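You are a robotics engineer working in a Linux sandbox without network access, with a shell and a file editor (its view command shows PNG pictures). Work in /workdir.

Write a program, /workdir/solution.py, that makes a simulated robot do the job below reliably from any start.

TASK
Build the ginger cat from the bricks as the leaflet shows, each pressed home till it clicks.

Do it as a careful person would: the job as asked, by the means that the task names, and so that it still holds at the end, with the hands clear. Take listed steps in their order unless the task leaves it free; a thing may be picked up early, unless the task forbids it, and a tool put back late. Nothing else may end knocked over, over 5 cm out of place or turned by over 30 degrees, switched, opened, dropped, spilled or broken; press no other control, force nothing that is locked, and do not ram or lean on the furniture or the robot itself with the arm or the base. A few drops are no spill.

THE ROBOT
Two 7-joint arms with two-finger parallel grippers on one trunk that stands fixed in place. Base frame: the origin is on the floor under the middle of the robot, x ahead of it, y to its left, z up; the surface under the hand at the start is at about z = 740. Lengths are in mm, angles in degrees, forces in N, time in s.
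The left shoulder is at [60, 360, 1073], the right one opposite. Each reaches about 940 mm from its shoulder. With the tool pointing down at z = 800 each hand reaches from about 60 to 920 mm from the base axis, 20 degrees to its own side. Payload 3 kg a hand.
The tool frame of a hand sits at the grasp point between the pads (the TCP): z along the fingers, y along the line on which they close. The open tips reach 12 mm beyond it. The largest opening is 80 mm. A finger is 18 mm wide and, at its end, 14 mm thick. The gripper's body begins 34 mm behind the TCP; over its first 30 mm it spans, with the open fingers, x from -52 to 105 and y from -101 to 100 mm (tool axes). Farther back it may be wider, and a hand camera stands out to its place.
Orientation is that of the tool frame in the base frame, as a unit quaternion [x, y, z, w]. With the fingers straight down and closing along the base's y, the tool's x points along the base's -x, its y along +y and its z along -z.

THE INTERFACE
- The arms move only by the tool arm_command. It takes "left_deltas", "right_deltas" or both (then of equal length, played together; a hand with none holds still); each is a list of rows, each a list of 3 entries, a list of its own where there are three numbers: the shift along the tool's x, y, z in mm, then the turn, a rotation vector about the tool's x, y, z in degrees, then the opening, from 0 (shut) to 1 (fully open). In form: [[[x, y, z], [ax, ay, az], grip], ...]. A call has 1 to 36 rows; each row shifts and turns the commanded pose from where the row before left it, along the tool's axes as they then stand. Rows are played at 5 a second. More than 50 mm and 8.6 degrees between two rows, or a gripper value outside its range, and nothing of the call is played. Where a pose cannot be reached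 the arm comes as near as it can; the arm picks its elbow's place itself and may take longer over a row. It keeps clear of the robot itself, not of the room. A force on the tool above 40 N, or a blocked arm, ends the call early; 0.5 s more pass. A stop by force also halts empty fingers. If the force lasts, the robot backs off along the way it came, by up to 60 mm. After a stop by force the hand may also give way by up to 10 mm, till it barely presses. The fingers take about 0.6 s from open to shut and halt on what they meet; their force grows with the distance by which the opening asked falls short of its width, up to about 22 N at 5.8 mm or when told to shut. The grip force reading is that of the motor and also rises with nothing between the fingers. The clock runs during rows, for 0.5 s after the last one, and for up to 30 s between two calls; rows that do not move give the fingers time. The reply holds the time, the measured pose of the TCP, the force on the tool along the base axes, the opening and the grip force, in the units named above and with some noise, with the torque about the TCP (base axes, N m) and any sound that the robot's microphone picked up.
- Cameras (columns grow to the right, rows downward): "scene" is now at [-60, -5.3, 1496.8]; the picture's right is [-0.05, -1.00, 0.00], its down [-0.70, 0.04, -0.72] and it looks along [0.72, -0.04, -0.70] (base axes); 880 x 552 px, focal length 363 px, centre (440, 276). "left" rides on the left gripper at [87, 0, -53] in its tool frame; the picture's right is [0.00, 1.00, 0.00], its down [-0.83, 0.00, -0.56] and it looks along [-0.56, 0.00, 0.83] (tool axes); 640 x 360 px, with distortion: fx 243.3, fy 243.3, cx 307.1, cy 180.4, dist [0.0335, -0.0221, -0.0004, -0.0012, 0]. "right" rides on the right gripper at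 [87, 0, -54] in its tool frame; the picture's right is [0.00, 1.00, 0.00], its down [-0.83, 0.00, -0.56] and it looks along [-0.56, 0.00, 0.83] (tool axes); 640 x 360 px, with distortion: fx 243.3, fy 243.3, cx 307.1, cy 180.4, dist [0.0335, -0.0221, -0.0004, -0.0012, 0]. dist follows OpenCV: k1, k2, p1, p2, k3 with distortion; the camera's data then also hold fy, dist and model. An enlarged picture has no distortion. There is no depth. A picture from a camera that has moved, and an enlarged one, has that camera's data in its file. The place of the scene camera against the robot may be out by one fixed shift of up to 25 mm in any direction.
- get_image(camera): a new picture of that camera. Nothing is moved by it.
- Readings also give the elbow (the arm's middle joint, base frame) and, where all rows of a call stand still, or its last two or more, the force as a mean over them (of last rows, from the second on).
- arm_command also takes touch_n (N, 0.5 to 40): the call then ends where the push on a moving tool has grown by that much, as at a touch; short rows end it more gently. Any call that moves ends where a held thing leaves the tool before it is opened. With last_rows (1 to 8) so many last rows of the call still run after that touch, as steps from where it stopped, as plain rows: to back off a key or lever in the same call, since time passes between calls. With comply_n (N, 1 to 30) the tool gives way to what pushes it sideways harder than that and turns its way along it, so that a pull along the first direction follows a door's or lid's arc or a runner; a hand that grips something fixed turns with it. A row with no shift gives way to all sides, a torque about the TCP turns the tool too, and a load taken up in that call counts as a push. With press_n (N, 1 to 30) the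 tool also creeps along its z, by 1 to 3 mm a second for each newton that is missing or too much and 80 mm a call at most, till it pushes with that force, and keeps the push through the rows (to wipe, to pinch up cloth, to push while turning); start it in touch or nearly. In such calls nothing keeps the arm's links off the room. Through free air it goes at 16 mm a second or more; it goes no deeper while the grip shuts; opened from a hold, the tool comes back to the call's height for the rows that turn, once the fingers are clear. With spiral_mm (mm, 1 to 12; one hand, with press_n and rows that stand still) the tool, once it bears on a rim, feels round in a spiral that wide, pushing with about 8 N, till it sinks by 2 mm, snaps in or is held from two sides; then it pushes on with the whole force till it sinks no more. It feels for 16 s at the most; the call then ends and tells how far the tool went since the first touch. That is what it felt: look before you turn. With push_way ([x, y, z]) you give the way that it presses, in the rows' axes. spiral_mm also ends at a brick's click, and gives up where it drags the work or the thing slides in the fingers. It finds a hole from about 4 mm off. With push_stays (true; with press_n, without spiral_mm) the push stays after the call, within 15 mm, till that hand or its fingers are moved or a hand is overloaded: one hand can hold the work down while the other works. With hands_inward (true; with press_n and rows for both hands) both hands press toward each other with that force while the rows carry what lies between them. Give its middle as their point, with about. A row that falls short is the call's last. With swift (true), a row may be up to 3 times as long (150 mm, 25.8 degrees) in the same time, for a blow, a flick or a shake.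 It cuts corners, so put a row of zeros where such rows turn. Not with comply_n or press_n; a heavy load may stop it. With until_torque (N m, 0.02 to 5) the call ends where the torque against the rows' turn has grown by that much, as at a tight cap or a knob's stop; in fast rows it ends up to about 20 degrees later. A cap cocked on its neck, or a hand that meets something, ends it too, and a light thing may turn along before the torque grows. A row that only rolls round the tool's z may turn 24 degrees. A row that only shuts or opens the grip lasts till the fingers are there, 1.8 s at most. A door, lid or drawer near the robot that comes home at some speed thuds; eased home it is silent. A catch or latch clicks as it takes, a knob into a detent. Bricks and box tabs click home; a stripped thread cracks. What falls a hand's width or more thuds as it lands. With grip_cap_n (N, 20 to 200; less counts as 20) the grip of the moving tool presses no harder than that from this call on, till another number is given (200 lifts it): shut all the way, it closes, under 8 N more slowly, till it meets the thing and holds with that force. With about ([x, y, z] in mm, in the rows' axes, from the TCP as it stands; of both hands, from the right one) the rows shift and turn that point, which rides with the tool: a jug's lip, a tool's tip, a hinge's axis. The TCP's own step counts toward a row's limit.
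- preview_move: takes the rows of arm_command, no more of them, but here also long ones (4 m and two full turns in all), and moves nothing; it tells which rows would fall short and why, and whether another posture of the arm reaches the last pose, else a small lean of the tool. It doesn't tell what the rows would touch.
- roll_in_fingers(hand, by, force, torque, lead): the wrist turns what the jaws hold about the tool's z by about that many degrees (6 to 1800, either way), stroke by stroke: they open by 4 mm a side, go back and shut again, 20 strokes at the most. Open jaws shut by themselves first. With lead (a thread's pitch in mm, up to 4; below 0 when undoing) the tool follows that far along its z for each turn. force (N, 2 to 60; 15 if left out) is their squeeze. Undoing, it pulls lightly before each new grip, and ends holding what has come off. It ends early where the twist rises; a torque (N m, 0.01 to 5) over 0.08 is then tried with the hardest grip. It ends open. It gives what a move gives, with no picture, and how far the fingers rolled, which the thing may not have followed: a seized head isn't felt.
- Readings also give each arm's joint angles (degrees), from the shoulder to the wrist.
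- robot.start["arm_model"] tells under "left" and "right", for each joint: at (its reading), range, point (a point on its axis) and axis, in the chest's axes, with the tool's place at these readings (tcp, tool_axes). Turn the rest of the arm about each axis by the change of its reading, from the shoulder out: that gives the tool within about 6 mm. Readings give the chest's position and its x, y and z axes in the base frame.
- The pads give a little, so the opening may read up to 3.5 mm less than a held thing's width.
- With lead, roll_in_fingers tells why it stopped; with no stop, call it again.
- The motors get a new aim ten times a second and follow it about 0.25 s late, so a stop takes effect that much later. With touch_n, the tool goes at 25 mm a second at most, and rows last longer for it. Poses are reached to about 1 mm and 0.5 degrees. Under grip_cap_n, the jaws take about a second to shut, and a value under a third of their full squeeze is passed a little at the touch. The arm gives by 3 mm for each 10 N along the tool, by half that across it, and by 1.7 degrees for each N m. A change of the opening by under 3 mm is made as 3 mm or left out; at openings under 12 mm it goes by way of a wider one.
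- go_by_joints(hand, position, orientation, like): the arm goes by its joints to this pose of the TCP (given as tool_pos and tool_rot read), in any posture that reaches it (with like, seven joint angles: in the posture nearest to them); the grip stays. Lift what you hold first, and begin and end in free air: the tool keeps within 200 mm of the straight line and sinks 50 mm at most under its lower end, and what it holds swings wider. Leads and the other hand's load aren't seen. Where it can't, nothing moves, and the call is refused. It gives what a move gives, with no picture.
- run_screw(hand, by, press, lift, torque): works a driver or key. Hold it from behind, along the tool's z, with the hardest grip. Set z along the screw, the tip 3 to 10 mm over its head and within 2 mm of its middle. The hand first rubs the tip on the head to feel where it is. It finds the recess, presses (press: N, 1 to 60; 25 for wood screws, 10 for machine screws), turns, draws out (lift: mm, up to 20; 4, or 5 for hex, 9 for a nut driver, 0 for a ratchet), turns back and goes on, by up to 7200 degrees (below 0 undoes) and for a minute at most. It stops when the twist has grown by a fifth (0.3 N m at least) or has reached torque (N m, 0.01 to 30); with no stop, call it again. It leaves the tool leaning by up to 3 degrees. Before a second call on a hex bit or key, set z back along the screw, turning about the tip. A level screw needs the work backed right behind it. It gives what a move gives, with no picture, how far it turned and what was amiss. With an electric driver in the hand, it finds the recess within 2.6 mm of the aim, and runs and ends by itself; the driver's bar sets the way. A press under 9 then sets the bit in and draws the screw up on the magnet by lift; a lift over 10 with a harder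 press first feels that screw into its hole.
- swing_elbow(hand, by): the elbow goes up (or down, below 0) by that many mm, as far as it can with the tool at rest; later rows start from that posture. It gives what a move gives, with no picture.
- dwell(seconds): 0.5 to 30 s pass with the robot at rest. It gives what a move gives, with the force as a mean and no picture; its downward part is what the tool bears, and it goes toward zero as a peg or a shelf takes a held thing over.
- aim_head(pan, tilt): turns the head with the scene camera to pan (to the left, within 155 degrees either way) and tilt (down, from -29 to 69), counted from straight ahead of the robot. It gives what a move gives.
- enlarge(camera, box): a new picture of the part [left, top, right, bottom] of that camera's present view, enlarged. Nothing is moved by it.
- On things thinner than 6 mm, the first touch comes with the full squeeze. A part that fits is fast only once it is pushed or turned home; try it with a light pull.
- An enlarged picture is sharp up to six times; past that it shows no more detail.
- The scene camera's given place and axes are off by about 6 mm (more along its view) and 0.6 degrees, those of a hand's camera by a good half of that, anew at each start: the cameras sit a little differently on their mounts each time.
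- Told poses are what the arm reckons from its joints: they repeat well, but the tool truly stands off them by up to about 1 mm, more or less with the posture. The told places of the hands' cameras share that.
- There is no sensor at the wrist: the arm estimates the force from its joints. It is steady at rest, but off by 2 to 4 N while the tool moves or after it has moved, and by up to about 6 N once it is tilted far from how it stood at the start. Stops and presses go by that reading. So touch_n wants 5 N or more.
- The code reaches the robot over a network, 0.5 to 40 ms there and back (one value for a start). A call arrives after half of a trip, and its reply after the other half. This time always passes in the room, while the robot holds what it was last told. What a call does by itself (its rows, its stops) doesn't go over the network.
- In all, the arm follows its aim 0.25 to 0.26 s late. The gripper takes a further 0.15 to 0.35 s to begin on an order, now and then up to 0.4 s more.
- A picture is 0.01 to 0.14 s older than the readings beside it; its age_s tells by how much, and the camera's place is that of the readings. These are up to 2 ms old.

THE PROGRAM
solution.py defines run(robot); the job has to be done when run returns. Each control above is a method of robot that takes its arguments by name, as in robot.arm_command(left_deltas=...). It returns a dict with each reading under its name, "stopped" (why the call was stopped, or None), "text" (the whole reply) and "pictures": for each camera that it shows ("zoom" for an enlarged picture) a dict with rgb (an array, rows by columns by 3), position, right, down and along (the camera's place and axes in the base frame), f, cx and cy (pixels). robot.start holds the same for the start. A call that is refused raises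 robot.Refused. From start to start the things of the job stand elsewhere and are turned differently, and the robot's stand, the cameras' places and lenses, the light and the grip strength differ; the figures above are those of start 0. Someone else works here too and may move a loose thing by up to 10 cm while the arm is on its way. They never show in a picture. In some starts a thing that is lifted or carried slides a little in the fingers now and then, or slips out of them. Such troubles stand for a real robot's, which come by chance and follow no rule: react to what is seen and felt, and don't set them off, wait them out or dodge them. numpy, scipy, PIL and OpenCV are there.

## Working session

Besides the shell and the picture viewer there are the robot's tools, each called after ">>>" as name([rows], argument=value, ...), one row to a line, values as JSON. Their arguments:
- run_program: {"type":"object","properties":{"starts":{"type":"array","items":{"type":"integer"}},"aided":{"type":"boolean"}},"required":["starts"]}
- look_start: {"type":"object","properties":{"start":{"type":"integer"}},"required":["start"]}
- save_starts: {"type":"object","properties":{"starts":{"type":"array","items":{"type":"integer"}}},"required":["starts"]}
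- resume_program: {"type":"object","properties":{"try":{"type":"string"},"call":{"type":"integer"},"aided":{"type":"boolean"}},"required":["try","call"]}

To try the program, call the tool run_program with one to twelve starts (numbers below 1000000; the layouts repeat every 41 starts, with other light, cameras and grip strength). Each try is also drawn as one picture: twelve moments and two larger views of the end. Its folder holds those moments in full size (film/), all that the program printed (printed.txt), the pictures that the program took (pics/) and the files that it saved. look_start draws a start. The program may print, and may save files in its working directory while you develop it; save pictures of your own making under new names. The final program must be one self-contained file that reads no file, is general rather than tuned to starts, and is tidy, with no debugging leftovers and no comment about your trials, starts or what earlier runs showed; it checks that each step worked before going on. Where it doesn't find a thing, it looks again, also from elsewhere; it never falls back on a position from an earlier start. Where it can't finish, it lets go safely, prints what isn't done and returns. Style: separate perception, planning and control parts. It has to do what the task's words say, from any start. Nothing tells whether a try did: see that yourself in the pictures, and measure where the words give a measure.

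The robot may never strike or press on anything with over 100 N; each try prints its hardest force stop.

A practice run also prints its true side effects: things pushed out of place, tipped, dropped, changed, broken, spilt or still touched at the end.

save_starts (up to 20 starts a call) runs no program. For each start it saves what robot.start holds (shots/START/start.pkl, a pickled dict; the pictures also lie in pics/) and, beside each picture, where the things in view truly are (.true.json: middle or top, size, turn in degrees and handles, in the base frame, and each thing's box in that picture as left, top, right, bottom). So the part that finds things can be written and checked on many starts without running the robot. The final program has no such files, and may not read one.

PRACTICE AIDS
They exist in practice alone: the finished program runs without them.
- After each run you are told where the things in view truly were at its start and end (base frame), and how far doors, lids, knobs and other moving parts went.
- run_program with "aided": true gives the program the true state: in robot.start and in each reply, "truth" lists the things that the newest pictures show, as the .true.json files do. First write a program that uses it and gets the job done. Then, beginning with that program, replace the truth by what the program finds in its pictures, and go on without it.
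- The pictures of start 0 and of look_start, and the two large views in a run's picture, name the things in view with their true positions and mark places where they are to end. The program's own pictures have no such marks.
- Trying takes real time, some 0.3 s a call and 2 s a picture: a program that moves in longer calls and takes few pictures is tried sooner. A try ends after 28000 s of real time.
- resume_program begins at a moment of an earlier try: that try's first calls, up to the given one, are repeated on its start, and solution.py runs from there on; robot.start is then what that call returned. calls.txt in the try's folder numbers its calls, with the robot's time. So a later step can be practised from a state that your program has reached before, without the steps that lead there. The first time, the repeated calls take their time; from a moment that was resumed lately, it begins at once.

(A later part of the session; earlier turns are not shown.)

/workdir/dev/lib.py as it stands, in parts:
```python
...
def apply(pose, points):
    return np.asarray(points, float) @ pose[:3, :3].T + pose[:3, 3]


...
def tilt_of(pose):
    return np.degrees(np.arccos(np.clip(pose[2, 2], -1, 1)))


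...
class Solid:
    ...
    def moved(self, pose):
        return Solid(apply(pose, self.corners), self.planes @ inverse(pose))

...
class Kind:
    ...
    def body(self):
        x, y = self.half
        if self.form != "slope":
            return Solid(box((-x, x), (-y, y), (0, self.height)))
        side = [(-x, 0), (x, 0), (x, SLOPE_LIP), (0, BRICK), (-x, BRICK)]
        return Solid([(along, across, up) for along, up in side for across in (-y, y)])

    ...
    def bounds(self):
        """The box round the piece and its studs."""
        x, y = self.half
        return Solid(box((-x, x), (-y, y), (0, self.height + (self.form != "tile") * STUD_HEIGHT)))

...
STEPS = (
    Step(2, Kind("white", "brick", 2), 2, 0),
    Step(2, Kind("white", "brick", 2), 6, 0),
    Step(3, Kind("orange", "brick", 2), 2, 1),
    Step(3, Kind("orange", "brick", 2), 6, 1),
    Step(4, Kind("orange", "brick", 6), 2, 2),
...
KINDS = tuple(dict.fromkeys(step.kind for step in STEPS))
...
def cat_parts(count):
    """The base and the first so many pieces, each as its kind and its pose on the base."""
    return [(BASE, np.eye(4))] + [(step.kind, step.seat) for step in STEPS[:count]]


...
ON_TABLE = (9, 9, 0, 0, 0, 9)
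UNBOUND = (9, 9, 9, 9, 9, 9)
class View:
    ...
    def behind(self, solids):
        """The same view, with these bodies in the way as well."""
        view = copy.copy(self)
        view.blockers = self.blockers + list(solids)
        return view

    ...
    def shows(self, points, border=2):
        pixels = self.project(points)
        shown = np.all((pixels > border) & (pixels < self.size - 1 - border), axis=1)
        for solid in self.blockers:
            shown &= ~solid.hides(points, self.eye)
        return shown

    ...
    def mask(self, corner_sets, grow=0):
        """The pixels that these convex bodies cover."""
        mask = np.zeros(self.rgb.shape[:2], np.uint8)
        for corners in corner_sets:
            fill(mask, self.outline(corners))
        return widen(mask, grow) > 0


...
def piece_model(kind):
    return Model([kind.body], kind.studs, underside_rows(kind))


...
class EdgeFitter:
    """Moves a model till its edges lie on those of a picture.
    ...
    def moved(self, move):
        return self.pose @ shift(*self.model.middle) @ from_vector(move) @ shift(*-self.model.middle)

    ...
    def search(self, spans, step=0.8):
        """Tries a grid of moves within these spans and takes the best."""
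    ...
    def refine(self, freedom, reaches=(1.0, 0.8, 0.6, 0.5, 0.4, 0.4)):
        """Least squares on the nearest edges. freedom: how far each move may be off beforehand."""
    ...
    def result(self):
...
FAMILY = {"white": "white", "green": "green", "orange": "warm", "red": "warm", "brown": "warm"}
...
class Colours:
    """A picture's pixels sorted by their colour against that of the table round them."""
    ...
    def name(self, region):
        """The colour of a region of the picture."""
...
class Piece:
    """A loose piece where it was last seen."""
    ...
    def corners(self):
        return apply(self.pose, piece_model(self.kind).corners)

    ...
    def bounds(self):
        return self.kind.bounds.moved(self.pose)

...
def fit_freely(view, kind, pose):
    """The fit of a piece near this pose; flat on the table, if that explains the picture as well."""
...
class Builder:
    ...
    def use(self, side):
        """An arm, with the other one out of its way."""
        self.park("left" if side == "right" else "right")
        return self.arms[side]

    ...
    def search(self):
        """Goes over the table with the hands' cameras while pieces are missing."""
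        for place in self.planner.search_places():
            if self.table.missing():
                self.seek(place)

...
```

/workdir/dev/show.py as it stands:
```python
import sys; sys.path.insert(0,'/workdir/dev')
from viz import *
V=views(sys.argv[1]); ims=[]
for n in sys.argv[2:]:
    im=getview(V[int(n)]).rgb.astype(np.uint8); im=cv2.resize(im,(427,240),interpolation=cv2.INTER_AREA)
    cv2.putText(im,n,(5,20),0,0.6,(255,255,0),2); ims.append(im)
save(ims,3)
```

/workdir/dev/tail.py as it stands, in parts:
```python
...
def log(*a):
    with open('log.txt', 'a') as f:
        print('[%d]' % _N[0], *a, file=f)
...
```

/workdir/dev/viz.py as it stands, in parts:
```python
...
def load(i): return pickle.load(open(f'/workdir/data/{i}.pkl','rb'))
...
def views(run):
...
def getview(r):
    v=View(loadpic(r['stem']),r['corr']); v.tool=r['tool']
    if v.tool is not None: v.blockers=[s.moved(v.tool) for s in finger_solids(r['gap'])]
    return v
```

>>> run_program(starts=[1,3,7,8])

```text
start 1: the program ran to its end; ended at 136 s after 71 calls; force stops 0; side effects: none; picture: runs/023_start1/film.png
truly, at the start (base frame, mm): green base plate middle [727.0, -72.0, 745.0], turned -84.0 degrees; white two-by-two brick middle [602.0, -150.0, 752.0], turned 79.0 degrees; white two-by-two brick middle [790.0, -394.0, 752.0], turned -112.0 degrees; orange two-by-two brick middle [599.0, -467.0, 752.0], turned -97.0 degrees; orange two-by-two brick middle [794.0, 60.0, 752.0], turned -111.0 degrees; orange two-by-six brick middle [870.0, -353.0, 752.0], turned 97.0 degrees; orange two-by-three brick middle [710.0, 67.0, 752.0], turned -66.0 degrees; brown two-by-two brick middle [870.0, -186.0, 752.0], turned -64.0 degrees; white two-by-two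 brick middle [583.0, -212.0, 752.0], turned 90.0 degrees; orange two-by-two building tile middle [616.0, -311.0, 743.0], turned 84.0 degrees; red two-by-two building plate middle [739.0, -251.0, 745.0], turned -104.0 degrees; brown one-by-two brick middle [661.0, -232.0, 752.0], turned -80.0 degrees; white two-by-four brick middle [728.0, 172.0, 752.0], turned -71.0 degrees; orange one-by-two brick middle [608.0, -54.0, 752.0], turned -64.0 degrees; orange two-by-two brick middle [850.0, 30.0, 752.0], turned 72.0 degrees; green one-by-two brick middle [628.0, 86.0, 752.0], turned -82.0 degrees
truly, at the end (base frame, mm): green base plate middle [727.0, -72.0, 745.0], turned -84.0 degrees; white two-by-two brick middle [602.0, -150.0, 752.0], turned 79.0 degrees; white two-by-two brick middle [790.0, -394.0, 752.0], turned -112.0 degrees; orange two-by-two brick middle [599.0, -467.0, 752.0], turned -97.0 degrees; orange two-by-two brick middle [794.0, 60.0, 752.0], turned -111.0 degrees; orange two-by-six brick middle [870.0, -353.0, 752.0], turned 97.0 degrees; orange two-by-three brick middle [710.0, 67.0, 752.0], turned -66.0 degrees; brown two-by-two brick middle [870.0, -186.0, 752.0], turned -64.0 degrees; white two-by-two brick middle [583.0, -212.0, 752.0], turned 90.0 degrees; orange two-by-two building tile middle [618.0, -411.0, 743.0], turned 80.0 degrees; red two-by-two building plate middle [739.0, -251.0, 745.0], turned -104.0 degrees; brown one-by-two brick middle [661.0, -232.0, 752.0], turned -80.0 degrees; white two-by-four brick middle [728.0, 172.0, 752.0], turned -71.0 degrees; orange one-by-two brick middle [608.0, -54.0, 752.0], turned -64.0 degrees; orange two-by-two brick middle [850.0, 30.0, 752.0], turned 72.0 degrees; green one-by-two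 brick middle [628.0, 86.0, 752.0], turned -82.0 degrees
orange 2x4 plate ([], []) 0
orange 2x3 brick ([], []) 0
orange 2x2 tile ([], []) 0
green 1x2 brick ([90], []) 1
orange 2x2 slope ([], []) 0

start 3: the program ran to its end; ended at 308 s after 149 calls; force stops 0; side effects: none; picture: runs/023_start3/film.png
truly, at the start (base frame, mm): green base plate middle [693.0, -109.0, 745.0], turned -104.0 degrees; white two-by-two brick middle [729.0, -237.0, 752.0], turned 102.0 degrees; white two-by-two brick middle [716.0, -390.0, 752.0], turned -76.0 degrees; orange two-by-two brick middle [578.0, -393.0, 752.0], turned -95.0 degrees; orange two-by-two brick middle [769.0, 42.0, 752.0], turned -61.0 degrees; orange two-by-six brick middle [878.0, -340.0, 752.0], turned 75.0 degrees; orange two-by-three brick middle [709.0, 76.0, 752.0], turned -90.0 degrees; brown two-by-two brick middle [811.0, -279.0, 752.0], turned -77.0 degrees; white two-by-two brick middle [581.0, -307.0, 752.0], turned 114.0 degrees; orange two-by-two building tile middle [638.0, -412.0, 743.0], turned 75.0 degrees; red two-by-two building plate middle [781.0, -374.0, 745.0], turned -75.0 degrees; brown one-by-two brick middle [632.0, -274.0, 752.0], turned -58.0 degrees; white two-by-four brick middle [696.0, 193.0, 752.0], turned -90.0 degrees; orange one-by-two brick middle [760.0, 95.0, 752.0], turned -88.0 degrees; orange two-by-two brick middle [760.0, 170.0, 752.0], turned 104.0 degrees; green one-by-two brick middle [642.0, 49.0, 752.0], turned -108.0 degrees
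truly, at the end (base frame, mm): green base plate middle [693.0, -109.0, 745.0], turned -104.0 degrees; white two-by-two brick middle [737.0, -236.0, 752.0], turned 100.0 degrees; white two-by-two brick middle [716.0, -390.0, 752.0], turned -76.0 degrees; orange two-by-two brick middle [578.0, -393.0, 752.0], turned -95.0 degrees; orange two-by-two brick middle [770.0, 42.0, 752.0], turned -61.0 degrees; orange two-by-six brick middle [878.0, -340.0, 752.0], turned 75.0 degrees; orange two-by-three brick middle [708.0, -317.0, 752.0], turned -176.0 degrees; brown two-by-two brick middle [811.0, -279.0, 752.0], turned -77.0 degrees; white two-by-two brick middle [581.0, -307.0, 752.0], turned 114.0 degrees; orange two-by-two building tile middle [638.0, -412.0, 743.0], turned 75.0 degrees; red two-by-two building plate middle [781.0, -374.0, 745.0], turned -75.0 degrees; brown one-by-two brick middle [632.0, -274.0, 752.0], turned -58.0 degrees; white two-by-four brick middle [696.0, 193.0, 752.0], turned -90.0 degrees; orange one-by-two brick middle [760.0, 95.0, 752.0], turned -88.0 degrees; orange two-by-two brick middle [760.0, 170.0, 752.0], turned 104.0 degrees; green one-by-two brick middle [642.0, 49.0, 752.0], turned -108.0 degrees
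brown 1x2 brick ([], []) 0
green 1x2 brick ([180], []) 3
orange 2x2 slope ([], []) 0
orange 2x3 brick ([32], []) 1
white 2x4 brick ([], []) 0

start 7: the program ran to its end; ended at 294 s after 156 calls; force stops 1, the hardest at 44 N; side effects: none; picture: runs/023_start7/film.png
truly, at the start (base frame, mm): green base plate middle [761.0, -134.0, 745.0], turned -97.0 degrees; white two-by-two brick middle [720.0, -275.0, 752.0], turned 66.0 degrees; white two-by-two brick middle [715.0, -420.0, 752.0], turned -88.0 degrees; orange two-by-two brick middle [588.0, -407.0, 752.0], turned -114.0 degrees; orange two-by-two brick middle [730.0, 119.0, 752.0], turned -86.0 degrees; orange two-by-six brick middle [834.0, -370.0, 752.0], turned 81.0 degrees; orange two-by-three brick middle [673.0, -21.0, 752.0], turned -93.0 degrees; brown two-by-two brick middle [667.0, -156.0, 752.0], turned -113.0 degrees; white two-by-two brick middle [642.0, -327.0, 752.0], turned 119.0 degrees; orange two-by-two building tile middle [582.0, -339.0, 743.0], turned 68.0 degrees; red two-by-two building plate middle [771.0, -364.0, 745.0], turned -110.0 degrees; brown one-by-two brick middle [668.0, -230.0, 752.0], turned -106.0 degrees; white two-by-four brick middle [713.0, 193.0, 752.0], turned -89.0 degrees; orange one-by-two brick middle [608.0, -10.0, 752.0], turned -58.0 degrees; orange two-by-two brick middle [782.0, 94.0, 752.0], turned 86.0 degrees; green one-by-two brick middle [751.0, 41.0, 752.0], turned -82.0 degrees
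truly, at the end (base frame, mm): green base plate middle [761.0, -134.0, 745.0], turned -97.0 degrees; white two-by-two brick middle [721.0, -275.0, 752.0], turned 67.0 degrees; white two-by-two brick middle [715.0, -420.0, 752.0], turned -88.0 degrees; orange two-by-two brick middle [588.0, -407.0, 752.0], turned -114.0 degrees; orange two-by-two brick middle [730.0, 119.0, 752.0], turned -86.0 degrees; orange two-by-six brick middle [834.0, -370.0, 752.0], turned 81.0 degrees; orange two-by-three brick middle [673.0, -21.0, 752.0], turned -93.0 degrees; brown two-by-two brick middle [667.0, -156.0, 752.0], turned -113.0 degrees; white two-by-two brick middle [640.0, -328.0, 752.0], turned 114.0 degrees; orange two-by-two building tile middle [582.0, -339.0, 743.0], turned 68.0 degrees; red two-by-two building plate middle [767.0, -259.0, 745.0], turned 141.0 degrees; brown one-by-two brick middle [637.0, -246.0, 752.0], turned -113.0 degrees; white two-by-four brick middle [713.0, 193.0, 752.0], turned -89.0 degrees; orange one-by-two brick middle [608.0, -10.0, 752.0], turned -58.0 degrees; orange two-by-two brick middle [782.0, 94.0, 752.0], turned 86.0 degrees; green one-by-two brick middle [751.0, 41.0, 752.0], turned -82.0 degrees
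red 2x2 plate ([180], []) 1
orange 2x6 brick ([], []) 0
brown 1x2 brick ([90], ['orange 2x2 brick', 'orange 2x6 brick']) 4
orange 2x3 brick ([], []) 0
white 2x4 brick ([], []) 0

start 8: the program ran to its end; ended at 472 s after 231 calls; force stops 0; side effects: none; picture: runs/023_start8/film.png
truly, at the start (base frame, mm): green base plate middle [758.0, -73.0, 745.0], turned -63.0 degrees; white two-by-two brick middle [714.0, -268.0, 752.0], turned 55.0 degrees; white two-by-two brick middle [776.0, -383.0, 752.0], turned -119.0 degrees; orange two-by-two brick middle [726.0, -453.0, 752.0], turned -102.0 degrees; orange two-by-two brick middle [896.0, 88.0, 752.0], turned -71.0 degrees; orange two-by-six brick middle [859.0, -338.0, 752.0], turned 66.0 degrees; orange two-by-three brick middle [623.0, 13.0, 752.0], turned -124.0 degrees; brown two-by-two brick middle [864.0, -228.0, 752.0], turned -98.0 degrees; white two-by-two brick middle [592.0, -340.0, 752.0], turned 100.0 degrees; orange two-by-two building tile middle [650.0, -369.0, 743.0], turned 96.0 degrees; red two-by-two building plate middle [784.0, -315.0, 745.0], turned -102.0 degrees; brown one-by-two brick middle [610.0, -226.0, 752.0], turned -114.0 degrees; white two-by-four brick middle [840.0, 214.0, 752.0], turned -88.0 degrees; orange one-by-two brick middle [679.0, 61.0, 752.0], turned -96.0 degrees; orange two-by-two brick middle [828.0, 64.0, 752.0], turned 112.0 degrees; green one-by-two brick middle [700.0, 124.0, 752.0], turned -80.0 degrees
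truly, at the end (base frame, mm): green base plate middle [758.0, -73.0, 745.0], turned -63.0 degrees; white two-by-two brick middle [714.0, -268.0, 752.0], turned 55.0 degrees; white two-by-two brick middle [776.0, -383.0, 752.0], turned -119.0 degrees; orange two-by-two brick middle [726.0, -453.0, 752.0], turned -102.0 degrees; orange two-by-two brick middle [896.0, 88.0, 752.0], turned -71.0 degrees; orange two-by-six brick middle [859.0, -338.0, 752.0], turned 66.0 degrees; orange two-by-three brick middle [623.0, 13.0, 752.0], turned -124.0 degrees; brown two-by-two brick middle [864.0, -228.0, 752.0], turned -98.0 degrees; white two-by-two brick middle [592.0, -340.0, 752.0], turned 100.0 degrees; orange two-by-two building tile middle [650.0, -369.0, 743.0], turned 96.0 degrees; red two-by-two building plate middle [784.0, -315.0, 745.0], turned -102.0 degrees; brown one-by-two brick middle [610.0, -226.0, 752.0], turned -114.0 degrees; white two-by-four brick middle [840.0, 214.0, 752.0], turned -88.0 degrees; orange one-by-two brick middle [679.0, 61.0, 752.0], turned -96.0 degrees; orange two-by-two brick middle [828.0, 64.0, 752.0], turned 112.0 degrees; green one-by-two brick middle [700.0, 124.0, 752.0], turned -80.0 degrees
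orange 2x4 plate ([180], []) -1
```

```bash
cd /workdir; cat > dev/brief.sh <<'E'
#!/bin/bash
d=$(ls -d /workdir/runs/$1* | head -1)
grep -v "      err" $d/log.txt | awk -F'[][]' -v a=${2:-0} -v b=${3:-99999} '$2>=a && $2<=b' | grep -v "^    <\|reaches\|camera\|CHECKPOINT adv\|set_down <\|read_stray -> None\|swing_elbow" | awk '!/cmd/ || /thud|force|block|pop|short|stopp|left the|slip/' | sed -E 's/ +/ /g; s/ J \[.*//; s/([0-9])\.[0-9]+/\1/g; s/\[ /[/g' | cut -c1-${4:-200}
E
chmod +x dev/brief.sh; dev/brief.sh 023_start8 20
```

```text
[31] survey 20 leaflet [1009 2 740. 6 -0. -0. ] 
[35] look_at_piece -> <orange 2x4 plate [763 124 740. 72 0. 0. ] 0>
[35] TIP <carry <orange 2x4 plate [763 124 740. 72 0. 0. ] 0> <grasp left [758 125 755 -197 4 14] open 76 cost 17> end [670 -156 806 -167 14 -67]>
[44] seek [686 -153 809]
[48] read_stray -> <orange 2x4 plate [655 -159 750 103 0. 0. ] 0>
[48] CHECKPOINT tipped 17
[51] read_stray -> <orange 2x4 plate [655 -158 750 103 0. 0. ] 0>
[51] look_at_piece -> <orange 2x4 plate [655 -158 750 103 0. 0. ] 0>
[51] carry <carry <orange 2x4 plate [655 -158 750 103 0. 0. ] 0> <grasp right [660 -180 755 103 14 3] open 44 cost 214> end [657 -145 797 133 -57 -55]>
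[60] seek [662 -150 776]
[63] read_stray -> <orange 2x4 plate [694 -183 750 133 -0. 0. ] 0>
[66] read_stray -> <orange 2x4 plate [693 -183 750 133 0. 0. ] 0>
[66] look_at_piece -> <orange 2x4 plate [693 -183 750 133 0. 0. ] 0>
[66] carry <carry <orange 2x4 plate [693 -183 750 133 0. 0. ] 0> <grasp right [708 -199 755 133 10 10] open 44 cost 214> end [657 -145 797 133 -58 -55]>
[75] seek [662 -150 776]
[78] read_stray -> <orange 2x4 plate [690 -176 750 -44 0. -0. ] 0>
[81] read_stray -> <orange 2x4 plate [689 -176 750 -44 0. -0. ] 0>
[81] look_at_piece -> <orange 2x4 plate [689 -176 750 -44 0. -0. ] 0>
[81] carry <carry <orange 2x4 plate [689 -176 750 -44 0. -0. ] 0> <grasp right [699 -186 756 135 18 18 ] open 44 cost 192> end [657 -145 785 135 -48 -49]>
[90] seek [662 -150 771]
[93] read_stray -> <orange 2x4 plate [690 -179 750 135 -0. 0. ] 0>
[96] read_stray -> <orange 2x4 plate [690 -180 750 135 -0. -0. ] 0>
[96] look_at_piece -> <orange 2x4 plate [690 -180 750 135 -0. -0. ] 0>
[96] carry <carry <orange 2x4 plate [690 -180 750 135 -0. -0. ] 0> <grasp right [680 -170 756 -44 -18 -18] open 44 cost 192> end [674 -162 785 -44 48 48]>
[105] TROUBLE the right arm was stopped: it fell short
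[105] recover None
[108] follow_base scene [-0. 0. 0. 0. 0. 0.]
[115] survey 19 leaflet [1009 2 740. 6 -0. -0. ] 
[115] seek [831 10 740. ]
[124] read_stray -> <orange 2x4 plate [639 -127 750 -45 0. 0. ] 0>
[127] read_stray -> <orange 2x4 plate [640 -127 750 134 0. 0. ] 0>
[127] look_at_piece -> <orange 2x4 plate [640 -127 750 134 0. 0. ] 0>
[127] carry <carry <orange 2x4 plate [640 -127 750 134 0. 0. ] 0> <grasp right [649 -137 756 134 18 18] open 44 cost 192> end [657 -145 785 134 -49 -48]>
[136] seek [662 -150 771]
[139] read_stray -> <orange 2x4 plate [690 -179 750 134 -0. 0. ] 0>
[142] read_stray -> <orange 2x4 plate [689 -178 750 134 -0. 0. ] 0>
[142] look_at_piece -> <orange 2x4 plate [689 -178 750 134 -0. 0. ] 0>
[142] carry <carry <orange 2x4 plate [689 -178 750 134 -0. 0. ] 0> <grasp right [699 -189 756 134 18 18 ] open 44 cost 199> end [657 -145 785 134 -49 -48]>
[151] seek [662 -150 771]
[154] read_stray -> <orange 2x4 plate [691 -181 750 -46 0. -0. ] 0>
[157] read_stray -> <orange 2x4 plate [690 -180 750 133 -0. 0. ] 0>
[157] look_at_piece -> <orange 2x4 plate [690 -180 750 133 -0. 0. ] 0>
[157] carry <carry <orange 2x4 plate [690 -180 750 133 -0. 0. ] 0> <grasp right [705 -196 755 133 10 10] open 44 cost 214> end [657 -145 797 133 -57 -55]>
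[166] seek [662 -150 776]
[169] read_stray -> <orange 2x4 plate [691 -179 750 133 -0. 0. ] 0>
[172] read_stray -> <orange 2x4 plate [690 -179 750 -46 -0. 0. ] 0>
[172] look_at_piece -> <orange 2x4 plate [690 -179 750 -46 -0. 0. ] 0>
[172] carry <carry <orange 2x4 plate [690 -179 750 -46 -0. 0. ] 0> <grasp right [705 -195 755 133 10 10] open 44 cost 214> end [657 -145 797 133 -58 -54]>
[181] seek [662 -150 776]
[184] read_stray -> <orange 2x4 plate [689 -181 750 132 -0. 0. ] 0>
[187] read_stray -> <orange 2x4 plate [689 -181 750 132 0. 0. ] 0>
[187] look_at_piece -> <orange 2x4 plate [689 -181 750 132 0. 0. ] 0>
[187] carry <carry <orange 2x4 plate [689 -181 750 132 0. 0. ] 0> <grasp right [704 -197 755 132 11 10] open 44 cost 214> end [658 -145 797 132 -59 -53]>
[196] seek [662 -150 776]
[199] read_stray -> <orange 2x4 plate [690 -180 750 132 -0. 0. ] 0>
[202] read_stray -> <orange 2x4 plate [689 -180 750 132 0. -0. ] 0>
[202] look_at_piece -> <orange 2x4 plate [689 -180 750 132 0. -0. ] 0>
[202] carry <carry <orange 2x4 plate [689 -180 750 132 0. -0. ] 0> <grasp right [704 -196 755 132 11 10] open 44 cost 214> end [658 -145 797 132 -59 -53]>
[211] seek [662 -150 776]
[214] read_stray -> <orange 2x4 plate [690 -180 750 -47 0. -0. ] 0>
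[218] read_stray -> <orange 2x4 plate [689 -179 750 132 0. 0. ] 0>
[218] look_at_piece -> <orange 2x4 plate [689 -179 750 132 0. 0. ] 0>
[218] carry <carry <orange 2x4 plate [689 -179 750 132 0. 0. ] 0> <grasp right [704 -195 755 132 11 10] open 44 cost 214> end [658. -145 797 132 -58 -54]>
[227] seek [662 -150 776]
[230] read_stray -> <orange 2x4 plate [689 -180 750 -47 0. -0. ] 0>
[230] RESULT orange 2x4 plate ([180], []) -1
```

```bash
cd /workdir; dev/brief.sh 023_start7 20; grep -h swing_elbow runs/023*/log.txt | head -8
```

```text
[31] survey 20 leaflet [913 -2 740. 19 -0. -0. ] 
[34] look_at_piece -> <red 2x2 plate [772 -363 740. 70 -0. -0. ] 0>
[34] TIP <carry <red 2x2 plate [772 -363 740. 70 -0. -0. ] 0> <grasp right [771 -362 755 -19 -5 -14] open 44 cost 10> end [765 -332 795 -79 67 12 ]>
[43] cmd r 6 t78 [753 -332 774. -82 68 13] F [-1, 3, 1] o 43 0 stopped in row 2 (right hand): the force on the tool passed its limit at 44 N (the readings are from after the stop); the commanded pose 
[43] TROUBLE the right arm was stopped: stopped in row 2 (right hand): the force on the tool passed its limit at 44 N (the readings are from after the stop); the commanded pose is now the measured one
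[43] tip failed the right arm was stopped: stopped in row 2 (right hand): the force on the tool passed its limit at 44 N (the readings are from after the stop); the commanded pose is now the measured 
[43] recover None
[45] follow_base scene [0. 0. 0. 0. 0. -0.]
[52] survey 19 leaflet [913 -2 740. 19 -0. -0. ] 
[52] seek [823 -187 740. ]
[61] seek [658 -187 740. ]
[65] read_stray -> <red 2x2 plate [762 -336 750 -52 0. -0. ] 0>
[65] CHECKPOINT tipped 8
[68] read_stray -> <red 2x2 plate [761 -336 750 -52 0. -0. ] 0>
[68] look_at_piece -> <red 2x2 plate [761 -336 750 -52 0. -0. ] 0>
[68] carry <carry <red 2x2 plate [761 -336 750 -52 0. -0. ] 0> <grasp right [757 -331 755 -52 -11 -9] open 44 cost 286> end [764 -317 785 -82 68 9]>
[77] seek [764 -313 777]
[80] RESULT red 2x2 plate ([180], []) 1
[80] CHECKPOINT tipped 4
[80] RESULT orange 2x6 brick ([], []) 0
[83] look_at_piece -> <brown 1x2 brick [668 -229 740. 164 0. -0. ] 0>
[83] TIP <carry <brown 1x2 brick [668 -229 740. 164 0. -0. ] 0> <grasp right [669 -229 755 164 4 14] open 44 cost 10> end [670 -245 805 134 -57 -55]>
[92] seek [681 -256 806]
[96] read_stray -> <brown 1x2 brick [692 -341 747 -36 -57 -0. ] 0>
[106] CHECKPOINT tipped 11
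[106] recover None
[108] follow_base scene [0. 0. 0. 0. 0. -0.]
[115] survey 19 leaflet [913 -2 740. 19 -0. -0. ] 
[115] seek [823 -187 740. ]
[126] seek [658 -187 740. ]
[129] read_stray -> <white 2x2 brick [641 -328 740. 23 0. -0. ] 0>
[132] look_at_piece -> None
[132] TROUBLE the brown 1x2 brick is no longer there [692 -341 747]
[132] recover [692 -341 747]
[132] seek [692 -341 747]
[138] read_stray -> <brown 1x2 brick [691 -341 747 -38 -57 -0. ] 0>
[141] read_stray -> <brown 1x2 brick [692. -341 747 59 -57 -0. ] 0>
[141] look_at_piece -> <brown 1x2 brick [692. -341 747 59 -57 -0. ] 0>
[141] carry <carry <brown 1x2 brick [692. -341 747 59 -57 -0. ] 0> <grasp right [684 -332 762 -48 -19 -17] open 44 cost 70> end [629 -243 760 161 -15 -45]>
[151] seek [640 -246 745]
[154] RESULT brown 1x2 brick ([90], ['orange 2x2 brick', 'orange 2x6 brick']) 4
[154] CHECKPOINT tipped 7
[154] RESULT orange 2x3 brick ([], []) 0
[154] CHECKPOINT tipped 10
[154] RESULT white 2x4 brick ([], []) 0
[68]     swing_elbow left t127 [653.3, 204.5, 809.8] elbow [339.9, 358.9, 1241.0]  J [-1, 44, 6, 96, 44, 68, 41]
[44]     swing_elbow left t82 [626.7, -14.6, 811.8] elbow [221.0, 113.0, 1213.1]  J [62, 50, -16, 102, -95, 62, -27]
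[61]     swing_elbow right t122 [748.0, -28.5, 826.6] elbow [372.9, -288.9, 1134.0]  J [8, 65, 19, 56, 17, 68, -110]
[93]     swing_elbow left t179 [602.4, 92.5, 809.5] elbow [231.0, 183.0, 1288.1]  J [53, 35, -22, 119, -81, 31, -42]
[110]     swing_elbow left t217 [620.6, -29.3, 813.7] elbow [239.1, 112.0, 1186.8]  J [56, 55, -7, 90, -83, 76, -36]
[128]     swing_elbow left t258 [586.6, -241.9, 809.2] elbow [211.0, 78.0, 1138.0]  J [64, 64, -8, 74, -102, 58, -40]
[78]     swing_elbow right t139 [773.2, -381.5, 811.0] elbow [363.0, -481.0, 1061.0]  J [-28, 79, 26, 46, 35, 91, 57]
[102]     swing_elbow right t185 [681.4, -256.4, 850.3] elbow [294.0, -344.0, 1299.9]  J [1, 32, 9, 109, -8, 40, -75]
```

```bash
cd /workdir; grep -v "      err" runs/023_start7/log.txt | awk -F'[][]' '$2>=39 && $2<=44' | sed -E 's/ +/ /g' | cut -c1-330; grep -v "      err" runs/023_start8/log.txt | awk -F'[][]' '$2>=101 && $2<=106' | grep cmd | sed -E 's/ +/ /g' | cut -c1-230; cat > dev/pieces.py <<'E'
import sys; sys.path.insert(0,'/workdir/dev')
from viz import *
V=views(sys.argv[1]); ns=sorted(V); prev=None
for n in ns:
    cur={(str(KINDS[k]),int(p[0,3]/12),int(p[1,3]/12)):(str(KINDS[k]),p[:2,3].round(),round(tilt_of(p))) for k,p in V[n]['pieces']}
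    cur=list(cur.values())
    if prev is not None and int(sys.argv[2])<=n<=int(sys.argv[3]):
        same=lambda a,b:a[0]==b[0] and np.linalg.norm(a[1]-b[1])<8
        gone=[a for a in prev if not any(same(a,b) for b in cur)]; new=[a for a in cur if not any(same(a,b) for b in prev)]
        if gone or new: print('after view',last,'gone',[(a[0],*a[1].tolist()) for a in gone],'new',[(a[0],*a[1].tolist(),a[2]) for a in new])
    prev=cur; last=n
E
python3 dev/pieces.py 023_start7 80 160
```

```text
[39] reaches -> True
[40] cmd r 22 t72 [ 764.6 -333.5 815.2 -79.65 68.09 12.57] F [-2.5, 2.3, -1.5] o 30.5 37.1 J [-28, 75, 28, 55, 34, 87, 56]
[41] cmd r 3 t73 [ 765.8 -332.5 795.2 -79.56 67.95 12.7 ] F [-1.2, 3.1, -1.5] o 30.5 37.2 J [-26, 78, 28, 52, 33, 87, 56]
[42] cmd r 3 t75 [ 765.8 -332.5 795.2 -79.56 67.95 12.7 ] F [-1.16, 3.1, -1.44] o 43.5 0.1 J [-26, 78, 28, 52, 33, 87, 56]
[43] cmd r 6 t78 [ 753.6 -332.3 774. -82.38 68.5 13.81] F [-1.6, 3.0, 1.1] o 43.5 0.1 stopped in row 2 (right hand): the force on the tool passed its limit at 44 N (the readings are from after the stop); the commanded pose is now the measured one J [-19, 77, 13, 51, 48, 92, 53]
[43] TROUBLE the right arm was stopped: stopped in row 2 (right hand): the force on the tool passed its limit at 44 N (the readings are from after the stop); the commanded pose is now the measured one
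[43] tip failed the right arm was stopped: stopped in row 2 (right hand): the force on the tool passed its limit at 44 N (the readings are from after the stop); the commanded pose is now the measured one
[43] recover None
[44] cmd r 25 t84 [ 569.8 -521.6 977.8 0.11 0.46 0.12] F [0.1, -0.9, -2.8] o 43.5 0.0 J [-20, 5, 2, 128, 0, 48, -18]
[102] cmd r 16 t201 [ 674.8 -162.7 817.7 -44.84 48.84 49.05] F [-0.7, 0.3, -0.8] o 31.0 29.7 J [-15, 77, 36, 52, 17, 102, 52]
[103] cmd r 9 t203 [ 674.6 -162.7 785.2 -44.84 48.81 48.95] F [-0.8, 0.4, 0.9] o 31.0 29.7 {'touch_n': 6.0} J [-12, 82, 35, 47, 16, 102, 51]
[104] cmd r 3 t205 [ 674.6 -162.7 785.2 -44.97 48.85 48.88] F [-0.81, 0.4, 0.76] o 43.9 0.0 J [-12, 82, 35, 47, 16, 102, 51]
[105] cmd r 6 t206 [ 688. -177.3 792.7 -44.92 48.75 48.76] F [-0.4, 0.4, -0.2] o 43.9 0.1 J [-7, 93, 36, 22, 15, 114, 54]
after view 68 gone [('red 2x2 plate', 763.0, -337.0)] new []
after view 80 gone [] new [('red 2x2 plate', 767.0, -258.0, 0)]
after view 83 gone [('brown 1x2 brick', 669.0, -229.0)] new []
after view 94 gone [('orange 2x6 brick', 836.0, -369.0)] new [('orange 2x3 brick', 834.0, -394.0, 0)]
after view 96 gone [] new [('brown 1x2 brick', 693.0, -341.0, 90)]
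after view 104 gone [('orange 2x2 brick', 590.0, -408.0)] new [('orange 2x2 slope', 590.0, -409.0, 0)]
after view 109 gone [('orange 2x2 slope', 843.0, 296.0), ('orange 2x4 plate', 787.0, 213.0), ('white 1x2 brick', 646.0, 290.0), ('white 2x4 brick', 712.0, 195.0), ('orange 2x2 brick', 781.0, 96.0), ('orange 2x2 brick', 729.0, 121.0), ('green 1x2 brick', 685.0, 118.0), ('orange 1x2 brick', 608.0, -9.0), ('orange 2x3 brick', 672.0, -19.0), ('orange 2x2 slope', 800.0, -473.0), ('orange 2x3 brick', 834.0, -394.0), ('green 1x2 brick', 751.0, 44.0), ('white 2x2 brick', 718.0, -420.0), ('brown 2x2 brick', 668.0, -155.0), ('white 2x2 brick', 641.0, -328.0), ('orange 2x2 slope', 590.0, -409.0), ('orange 2x2 tile', 583.0, -340.0), ('red 2x2 plate', 768.0, -259.0), ('white 2x2 brick', 722.0, -275.0)] new []
after view 110 gone [] new [('orange 1x2 brick', 608.0, -9.0, 0), ('orange 2x2 slope', 843.0, 296.0, 0), ('orange 2x4 plate', 787.0, 213.0, 0), ('orange 2x2 brick', 781.0, 96.0, 0), ('orange 2x2 brick', 729.0, 121.0, 0), ('green 1x2 brick', 751.0, 43.0, 0), ('green 1x2 brick', 685.0, 118.0, 0), ('white 1x2 brick', 646.0, 290.0, 0), ('white 2x4 brick', 711.0, 195.0, 0)]
after view 112 gone [] new [('red 2x2 plate', 768.0, -259.0, 0), ('brown 2x2 brick', 668.0, -156.0, 0), ('orange 2x3 brick', 672.0, -19.0, 0), ('white 2x2 brick', 722.0, -275.0, 0)]
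after view 114 gone [] new [('orange 2x2 tile', 583.0, -340.0, 0), ('orange 2x2 slope', 800.0, -473.0, 0), ('orange 2x2 brick', 590.0, -408.0, 0), ('orange 2x6 brick', 837.0, -370.0, 0), ('white 2x2 brick', 717.0, -420.0, 0)]
after view 119 gone [('red 2x2 plate', 768.0, -259.0)] new [('orange 2x2 tile', 768.0, -259.0, 0)]
after view 123 gone [('orange 2x2 tile', 768.0, -259.0)] new [('red 2x2 plate', 768.0, -259.0, 0)]
after view 129 gone [] new [('white 2x2 brick', 642.0, -328.0, 0)]
after view 132 gone [('brown 1x2 brick', 693.0, -341.0)] new []
after view 138 gone [] new [('brown 1x2 brick', 691.0, -341.0, 90)]
after view 141 gone [('brown 1x2 brick', 691.0, -341.0)] new []
```

```bash
cd /workdir; python3 dev/show.py 023_start7 94 96 104 119 132 141; cat > dev/t23.py <<'E'
import sys,time; sys.path.insert(0,'/workdir/dev')
from viz import *
V=views('023_start7'); r=V[132]; v=getview(r); k=STEPS[11].kind
ps=[Piece(KINDS[i],p) for i,p in r['pieces']]; g=[p.pose for p in ps if not p.standing][0]
f=fit_freely(v,k,g); C=Colours(v); region=v.mask([apply(f.pose,k.body.corners)])
print(f.support,f.shown,C.name(region),np.median(C.tones[region],axis=0))
E
python3 dev/t23.py
```

```text
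0.8184965787226123 1.0 orange [ 0.35 -0.18 -0.4 ]
```

View /tmp/m.png

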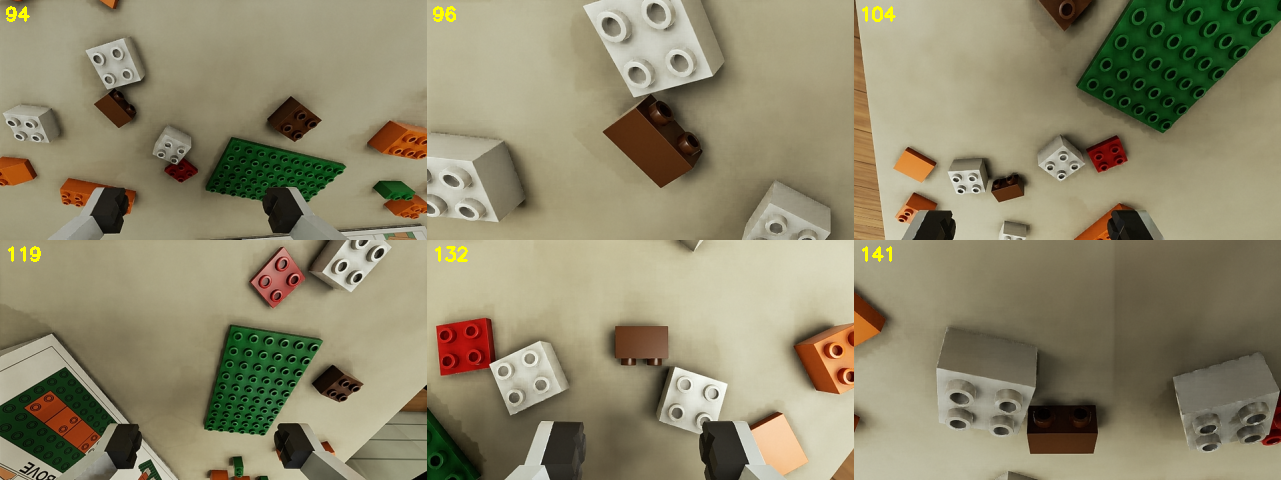

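```bash
cd /workdir/dev; cat > t24.py <<'E'
from viz import *
import sys,os
out=[]
for d in sorted(glob.glob('/workdir/runs/0*')):
    run=os.path.basename(d)
    if not os.path.exists(d+'/views.pkl') or int(run[:3]) not in (17,18,19,21,23): continue
    try: V=views(run)
    except Exception as e: continue
    for j,(n,r) in enumerate(V.items()):
        ps=[Piece(KINDS[k],p) for k,p in r['pieces']]
        if r['base'] is None or not ps: continue
        need=Counter(s.kind for s in STEPS[r['built']:])
        if Counter(p.kind for p in ps)-need: continue
        pic=json.load(open(r['stem']+'.json'))
        try: v=getview(r)
        except Exception: continue
        C=None
        cat=[k.bounds.moved(r['base']@s) for k,s in cat_parts(r['built'])]
        for p in ps:
            if FAMILY[p.kind.colour]!='warm': continue
            if not v.shows(p.corners).all() or not v.behind(cat+[q.bounds for q in ps if q is not p]).shows(p.corners[p.corners[:,2]>743]).all(): continue
            f=EdgeFitter(v,piece_model(p.kind),p.pose).search((2,2,0,0,0,0) if p.standing else (0,)*6).refine(ON_TABLE if p.standing else UNBOUND).result()
            if f.support<0.62: continue
            C=C or Colours(v); region=v.mask([apply(f.pose,p.kind.body.corners)])
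            px=C.tones[region]; px=px[::max(1,len(px)//400)]
            out.append((run,n,r['name'],p.kind.colour,p.kind.form,p.kind.columns,C.name(region),px.astype(np.float16)))
    print(run,len(out),flush=True)
pickle.dump(out,open('/tmp/colours.pkl','wb'))
E
OMP_NUM_THREADS=1 timeout 560 python3 t24.py | tail -2
```

```text
023_start7 1824
023_start8 1954
```

```bash
cd /workdir/dev; cat > t25.py <<'E'
import pickle,numpy as np
from collections import Counter
import matplotlib; matplotlib.use('Agg'); import matplotlib.pyplot as plt
D=pickle.load(open('/tmp/colours.pkl','rb'))
print(Counter((d[3],d[6]) for d in D))
col={'orange':'orange','red':'red','brown':'k'}
fig,ax=plt.subplots(2,2,figsize=(13,10)); ax=ax.ravel()
F=[]
for d in D:
    t=d[7].astype(float); r=t[:,2]; g=r-t[:,0]; b=g+t[:,1]
    R,G,B=np.exp(2.2*np.array([r,g,b]))
    B=B*0.62; G=G*0.88
    chroma=R-B; hue=(G-B)/np.maximum(chroma,1e-3)
    m=np.median(t,axis=0)
    F.append((m[0],m[1],m[2],np.median(hue),np.percentile(chroma,75),np.percentile(np.exp(r)-np.exp(g)*.94,75)))
F=np.array(F); c=[col[d[3]] for d in D]
ax[0].scatter(F[:,0],F[:,2],c=c,s=6); ax[0].set_title('red vs light')
ax[1].scatter(F[:,0],F[:,1],c=c,s=6); ax[1].set_title('red vs blue')
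ax[2].scatter(F[:,3],np.log(F[:,4]),c=c,s=6); ax[2].set_title('hue vs log chroma')
ax[3].scatter(F[:,3],F[:,5],c=c,s=6)
plt.tight_layout(); plt.savefig('/tmp/m.png',dpi=80)
E
python3 t25.py
```

```text
Traceback (most recent call last):
  File "/workdir/dev/t25.py", line 3, in <module>
    import matplotlib; matplotlib.use('Agg'); import matplotlib.pyplot as plt
    ^^^^^^^^^^^^^^^^^
ModuleNotFoundError: No module named 'matplotlib'
```

```bash
cd /workdir/dev; cat > t25.py <<'E'
import pickle,numpy as np,cv2
from collections import Counter
D=pickle.load(open('/tmp/colours.pkl','rb'))
print(Counter((d[3],d[6]) for d in D))
col={'orange':(0,150,255),'red':(0,0,220),'brown':(0,0,0)}
def plot(x,y,title,S=460):
    im=np.full((S,S+120,3),255,np.uint8); x0,x1,y0,y1=x.min(),x.max(),y.min(),y.max()
    P=lambda a,b:(int(40+(a-x0)/(x1-x0)*(S+60)),int(S-25-(b-y0)/(y1-y0)*(S-50)))
    for v in np.linspace(x0,x1,7): cv2.putText(im,'%.2f'%v,(P(v,y0)[0]-15,S-6),0,0.35,(90,90,90)); cv2.line(im,P(v,y0),P(v,y1),(225,225,225))
    for v in np.linspace(y0,y1,7): cv2.putText(im,'%.2f'%v,(0,P(x0,v)[1]),0,0.35,(90,90,90)); cv2.line(im,P(x0,v),P(x1,v),(225,225,225))
    for a,b,d in zip(x,y,D): cv2.circle(im,P(a,b),2,col[d[3]],-1)
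    cv2.putText(im,title,(60,15),0,0.5,(200,0,0)); return im
F=[]
for d in D:
    t=d[7].astype(float); r=t[:,2]; g=r-t[:,0]; b=g+t[:,1]
    R,G,B=np.exp(2.2*np.array([r,g,b]))
    B=B*0.62; G=G*0.88
    chroma=R-B; hue=(G-B)/np.maximum(chroma,1e-3)
    m=np.median(t,axis=0)
    F.append((m[0],m[1],m[2],np.median(hue),np.percentile(chroma,75),np.percentile(np.exp(r)-np.exp(b)*.8,75)))
F=np.array(F)
cv2.imwrite('/tmp/m.png',np.vstack([np.hstack([plot(F[:,0],F[:,2],'red/light'),plot(F[:,0],F[:,1],'red/blue')]),np.hstack([plot(F[:,3],np.log(F[:,4]),'hue/logchroma'),plot(F[:,3],F[:,5],'hue/gamma chroma')])]))
E
python3 t25.py
```

```text
Counter({('orange', 'orange'): 1417, ('brown', 'brown'): 374, ('red', 'red'): 162, ('red', 'orange'): 1})
```

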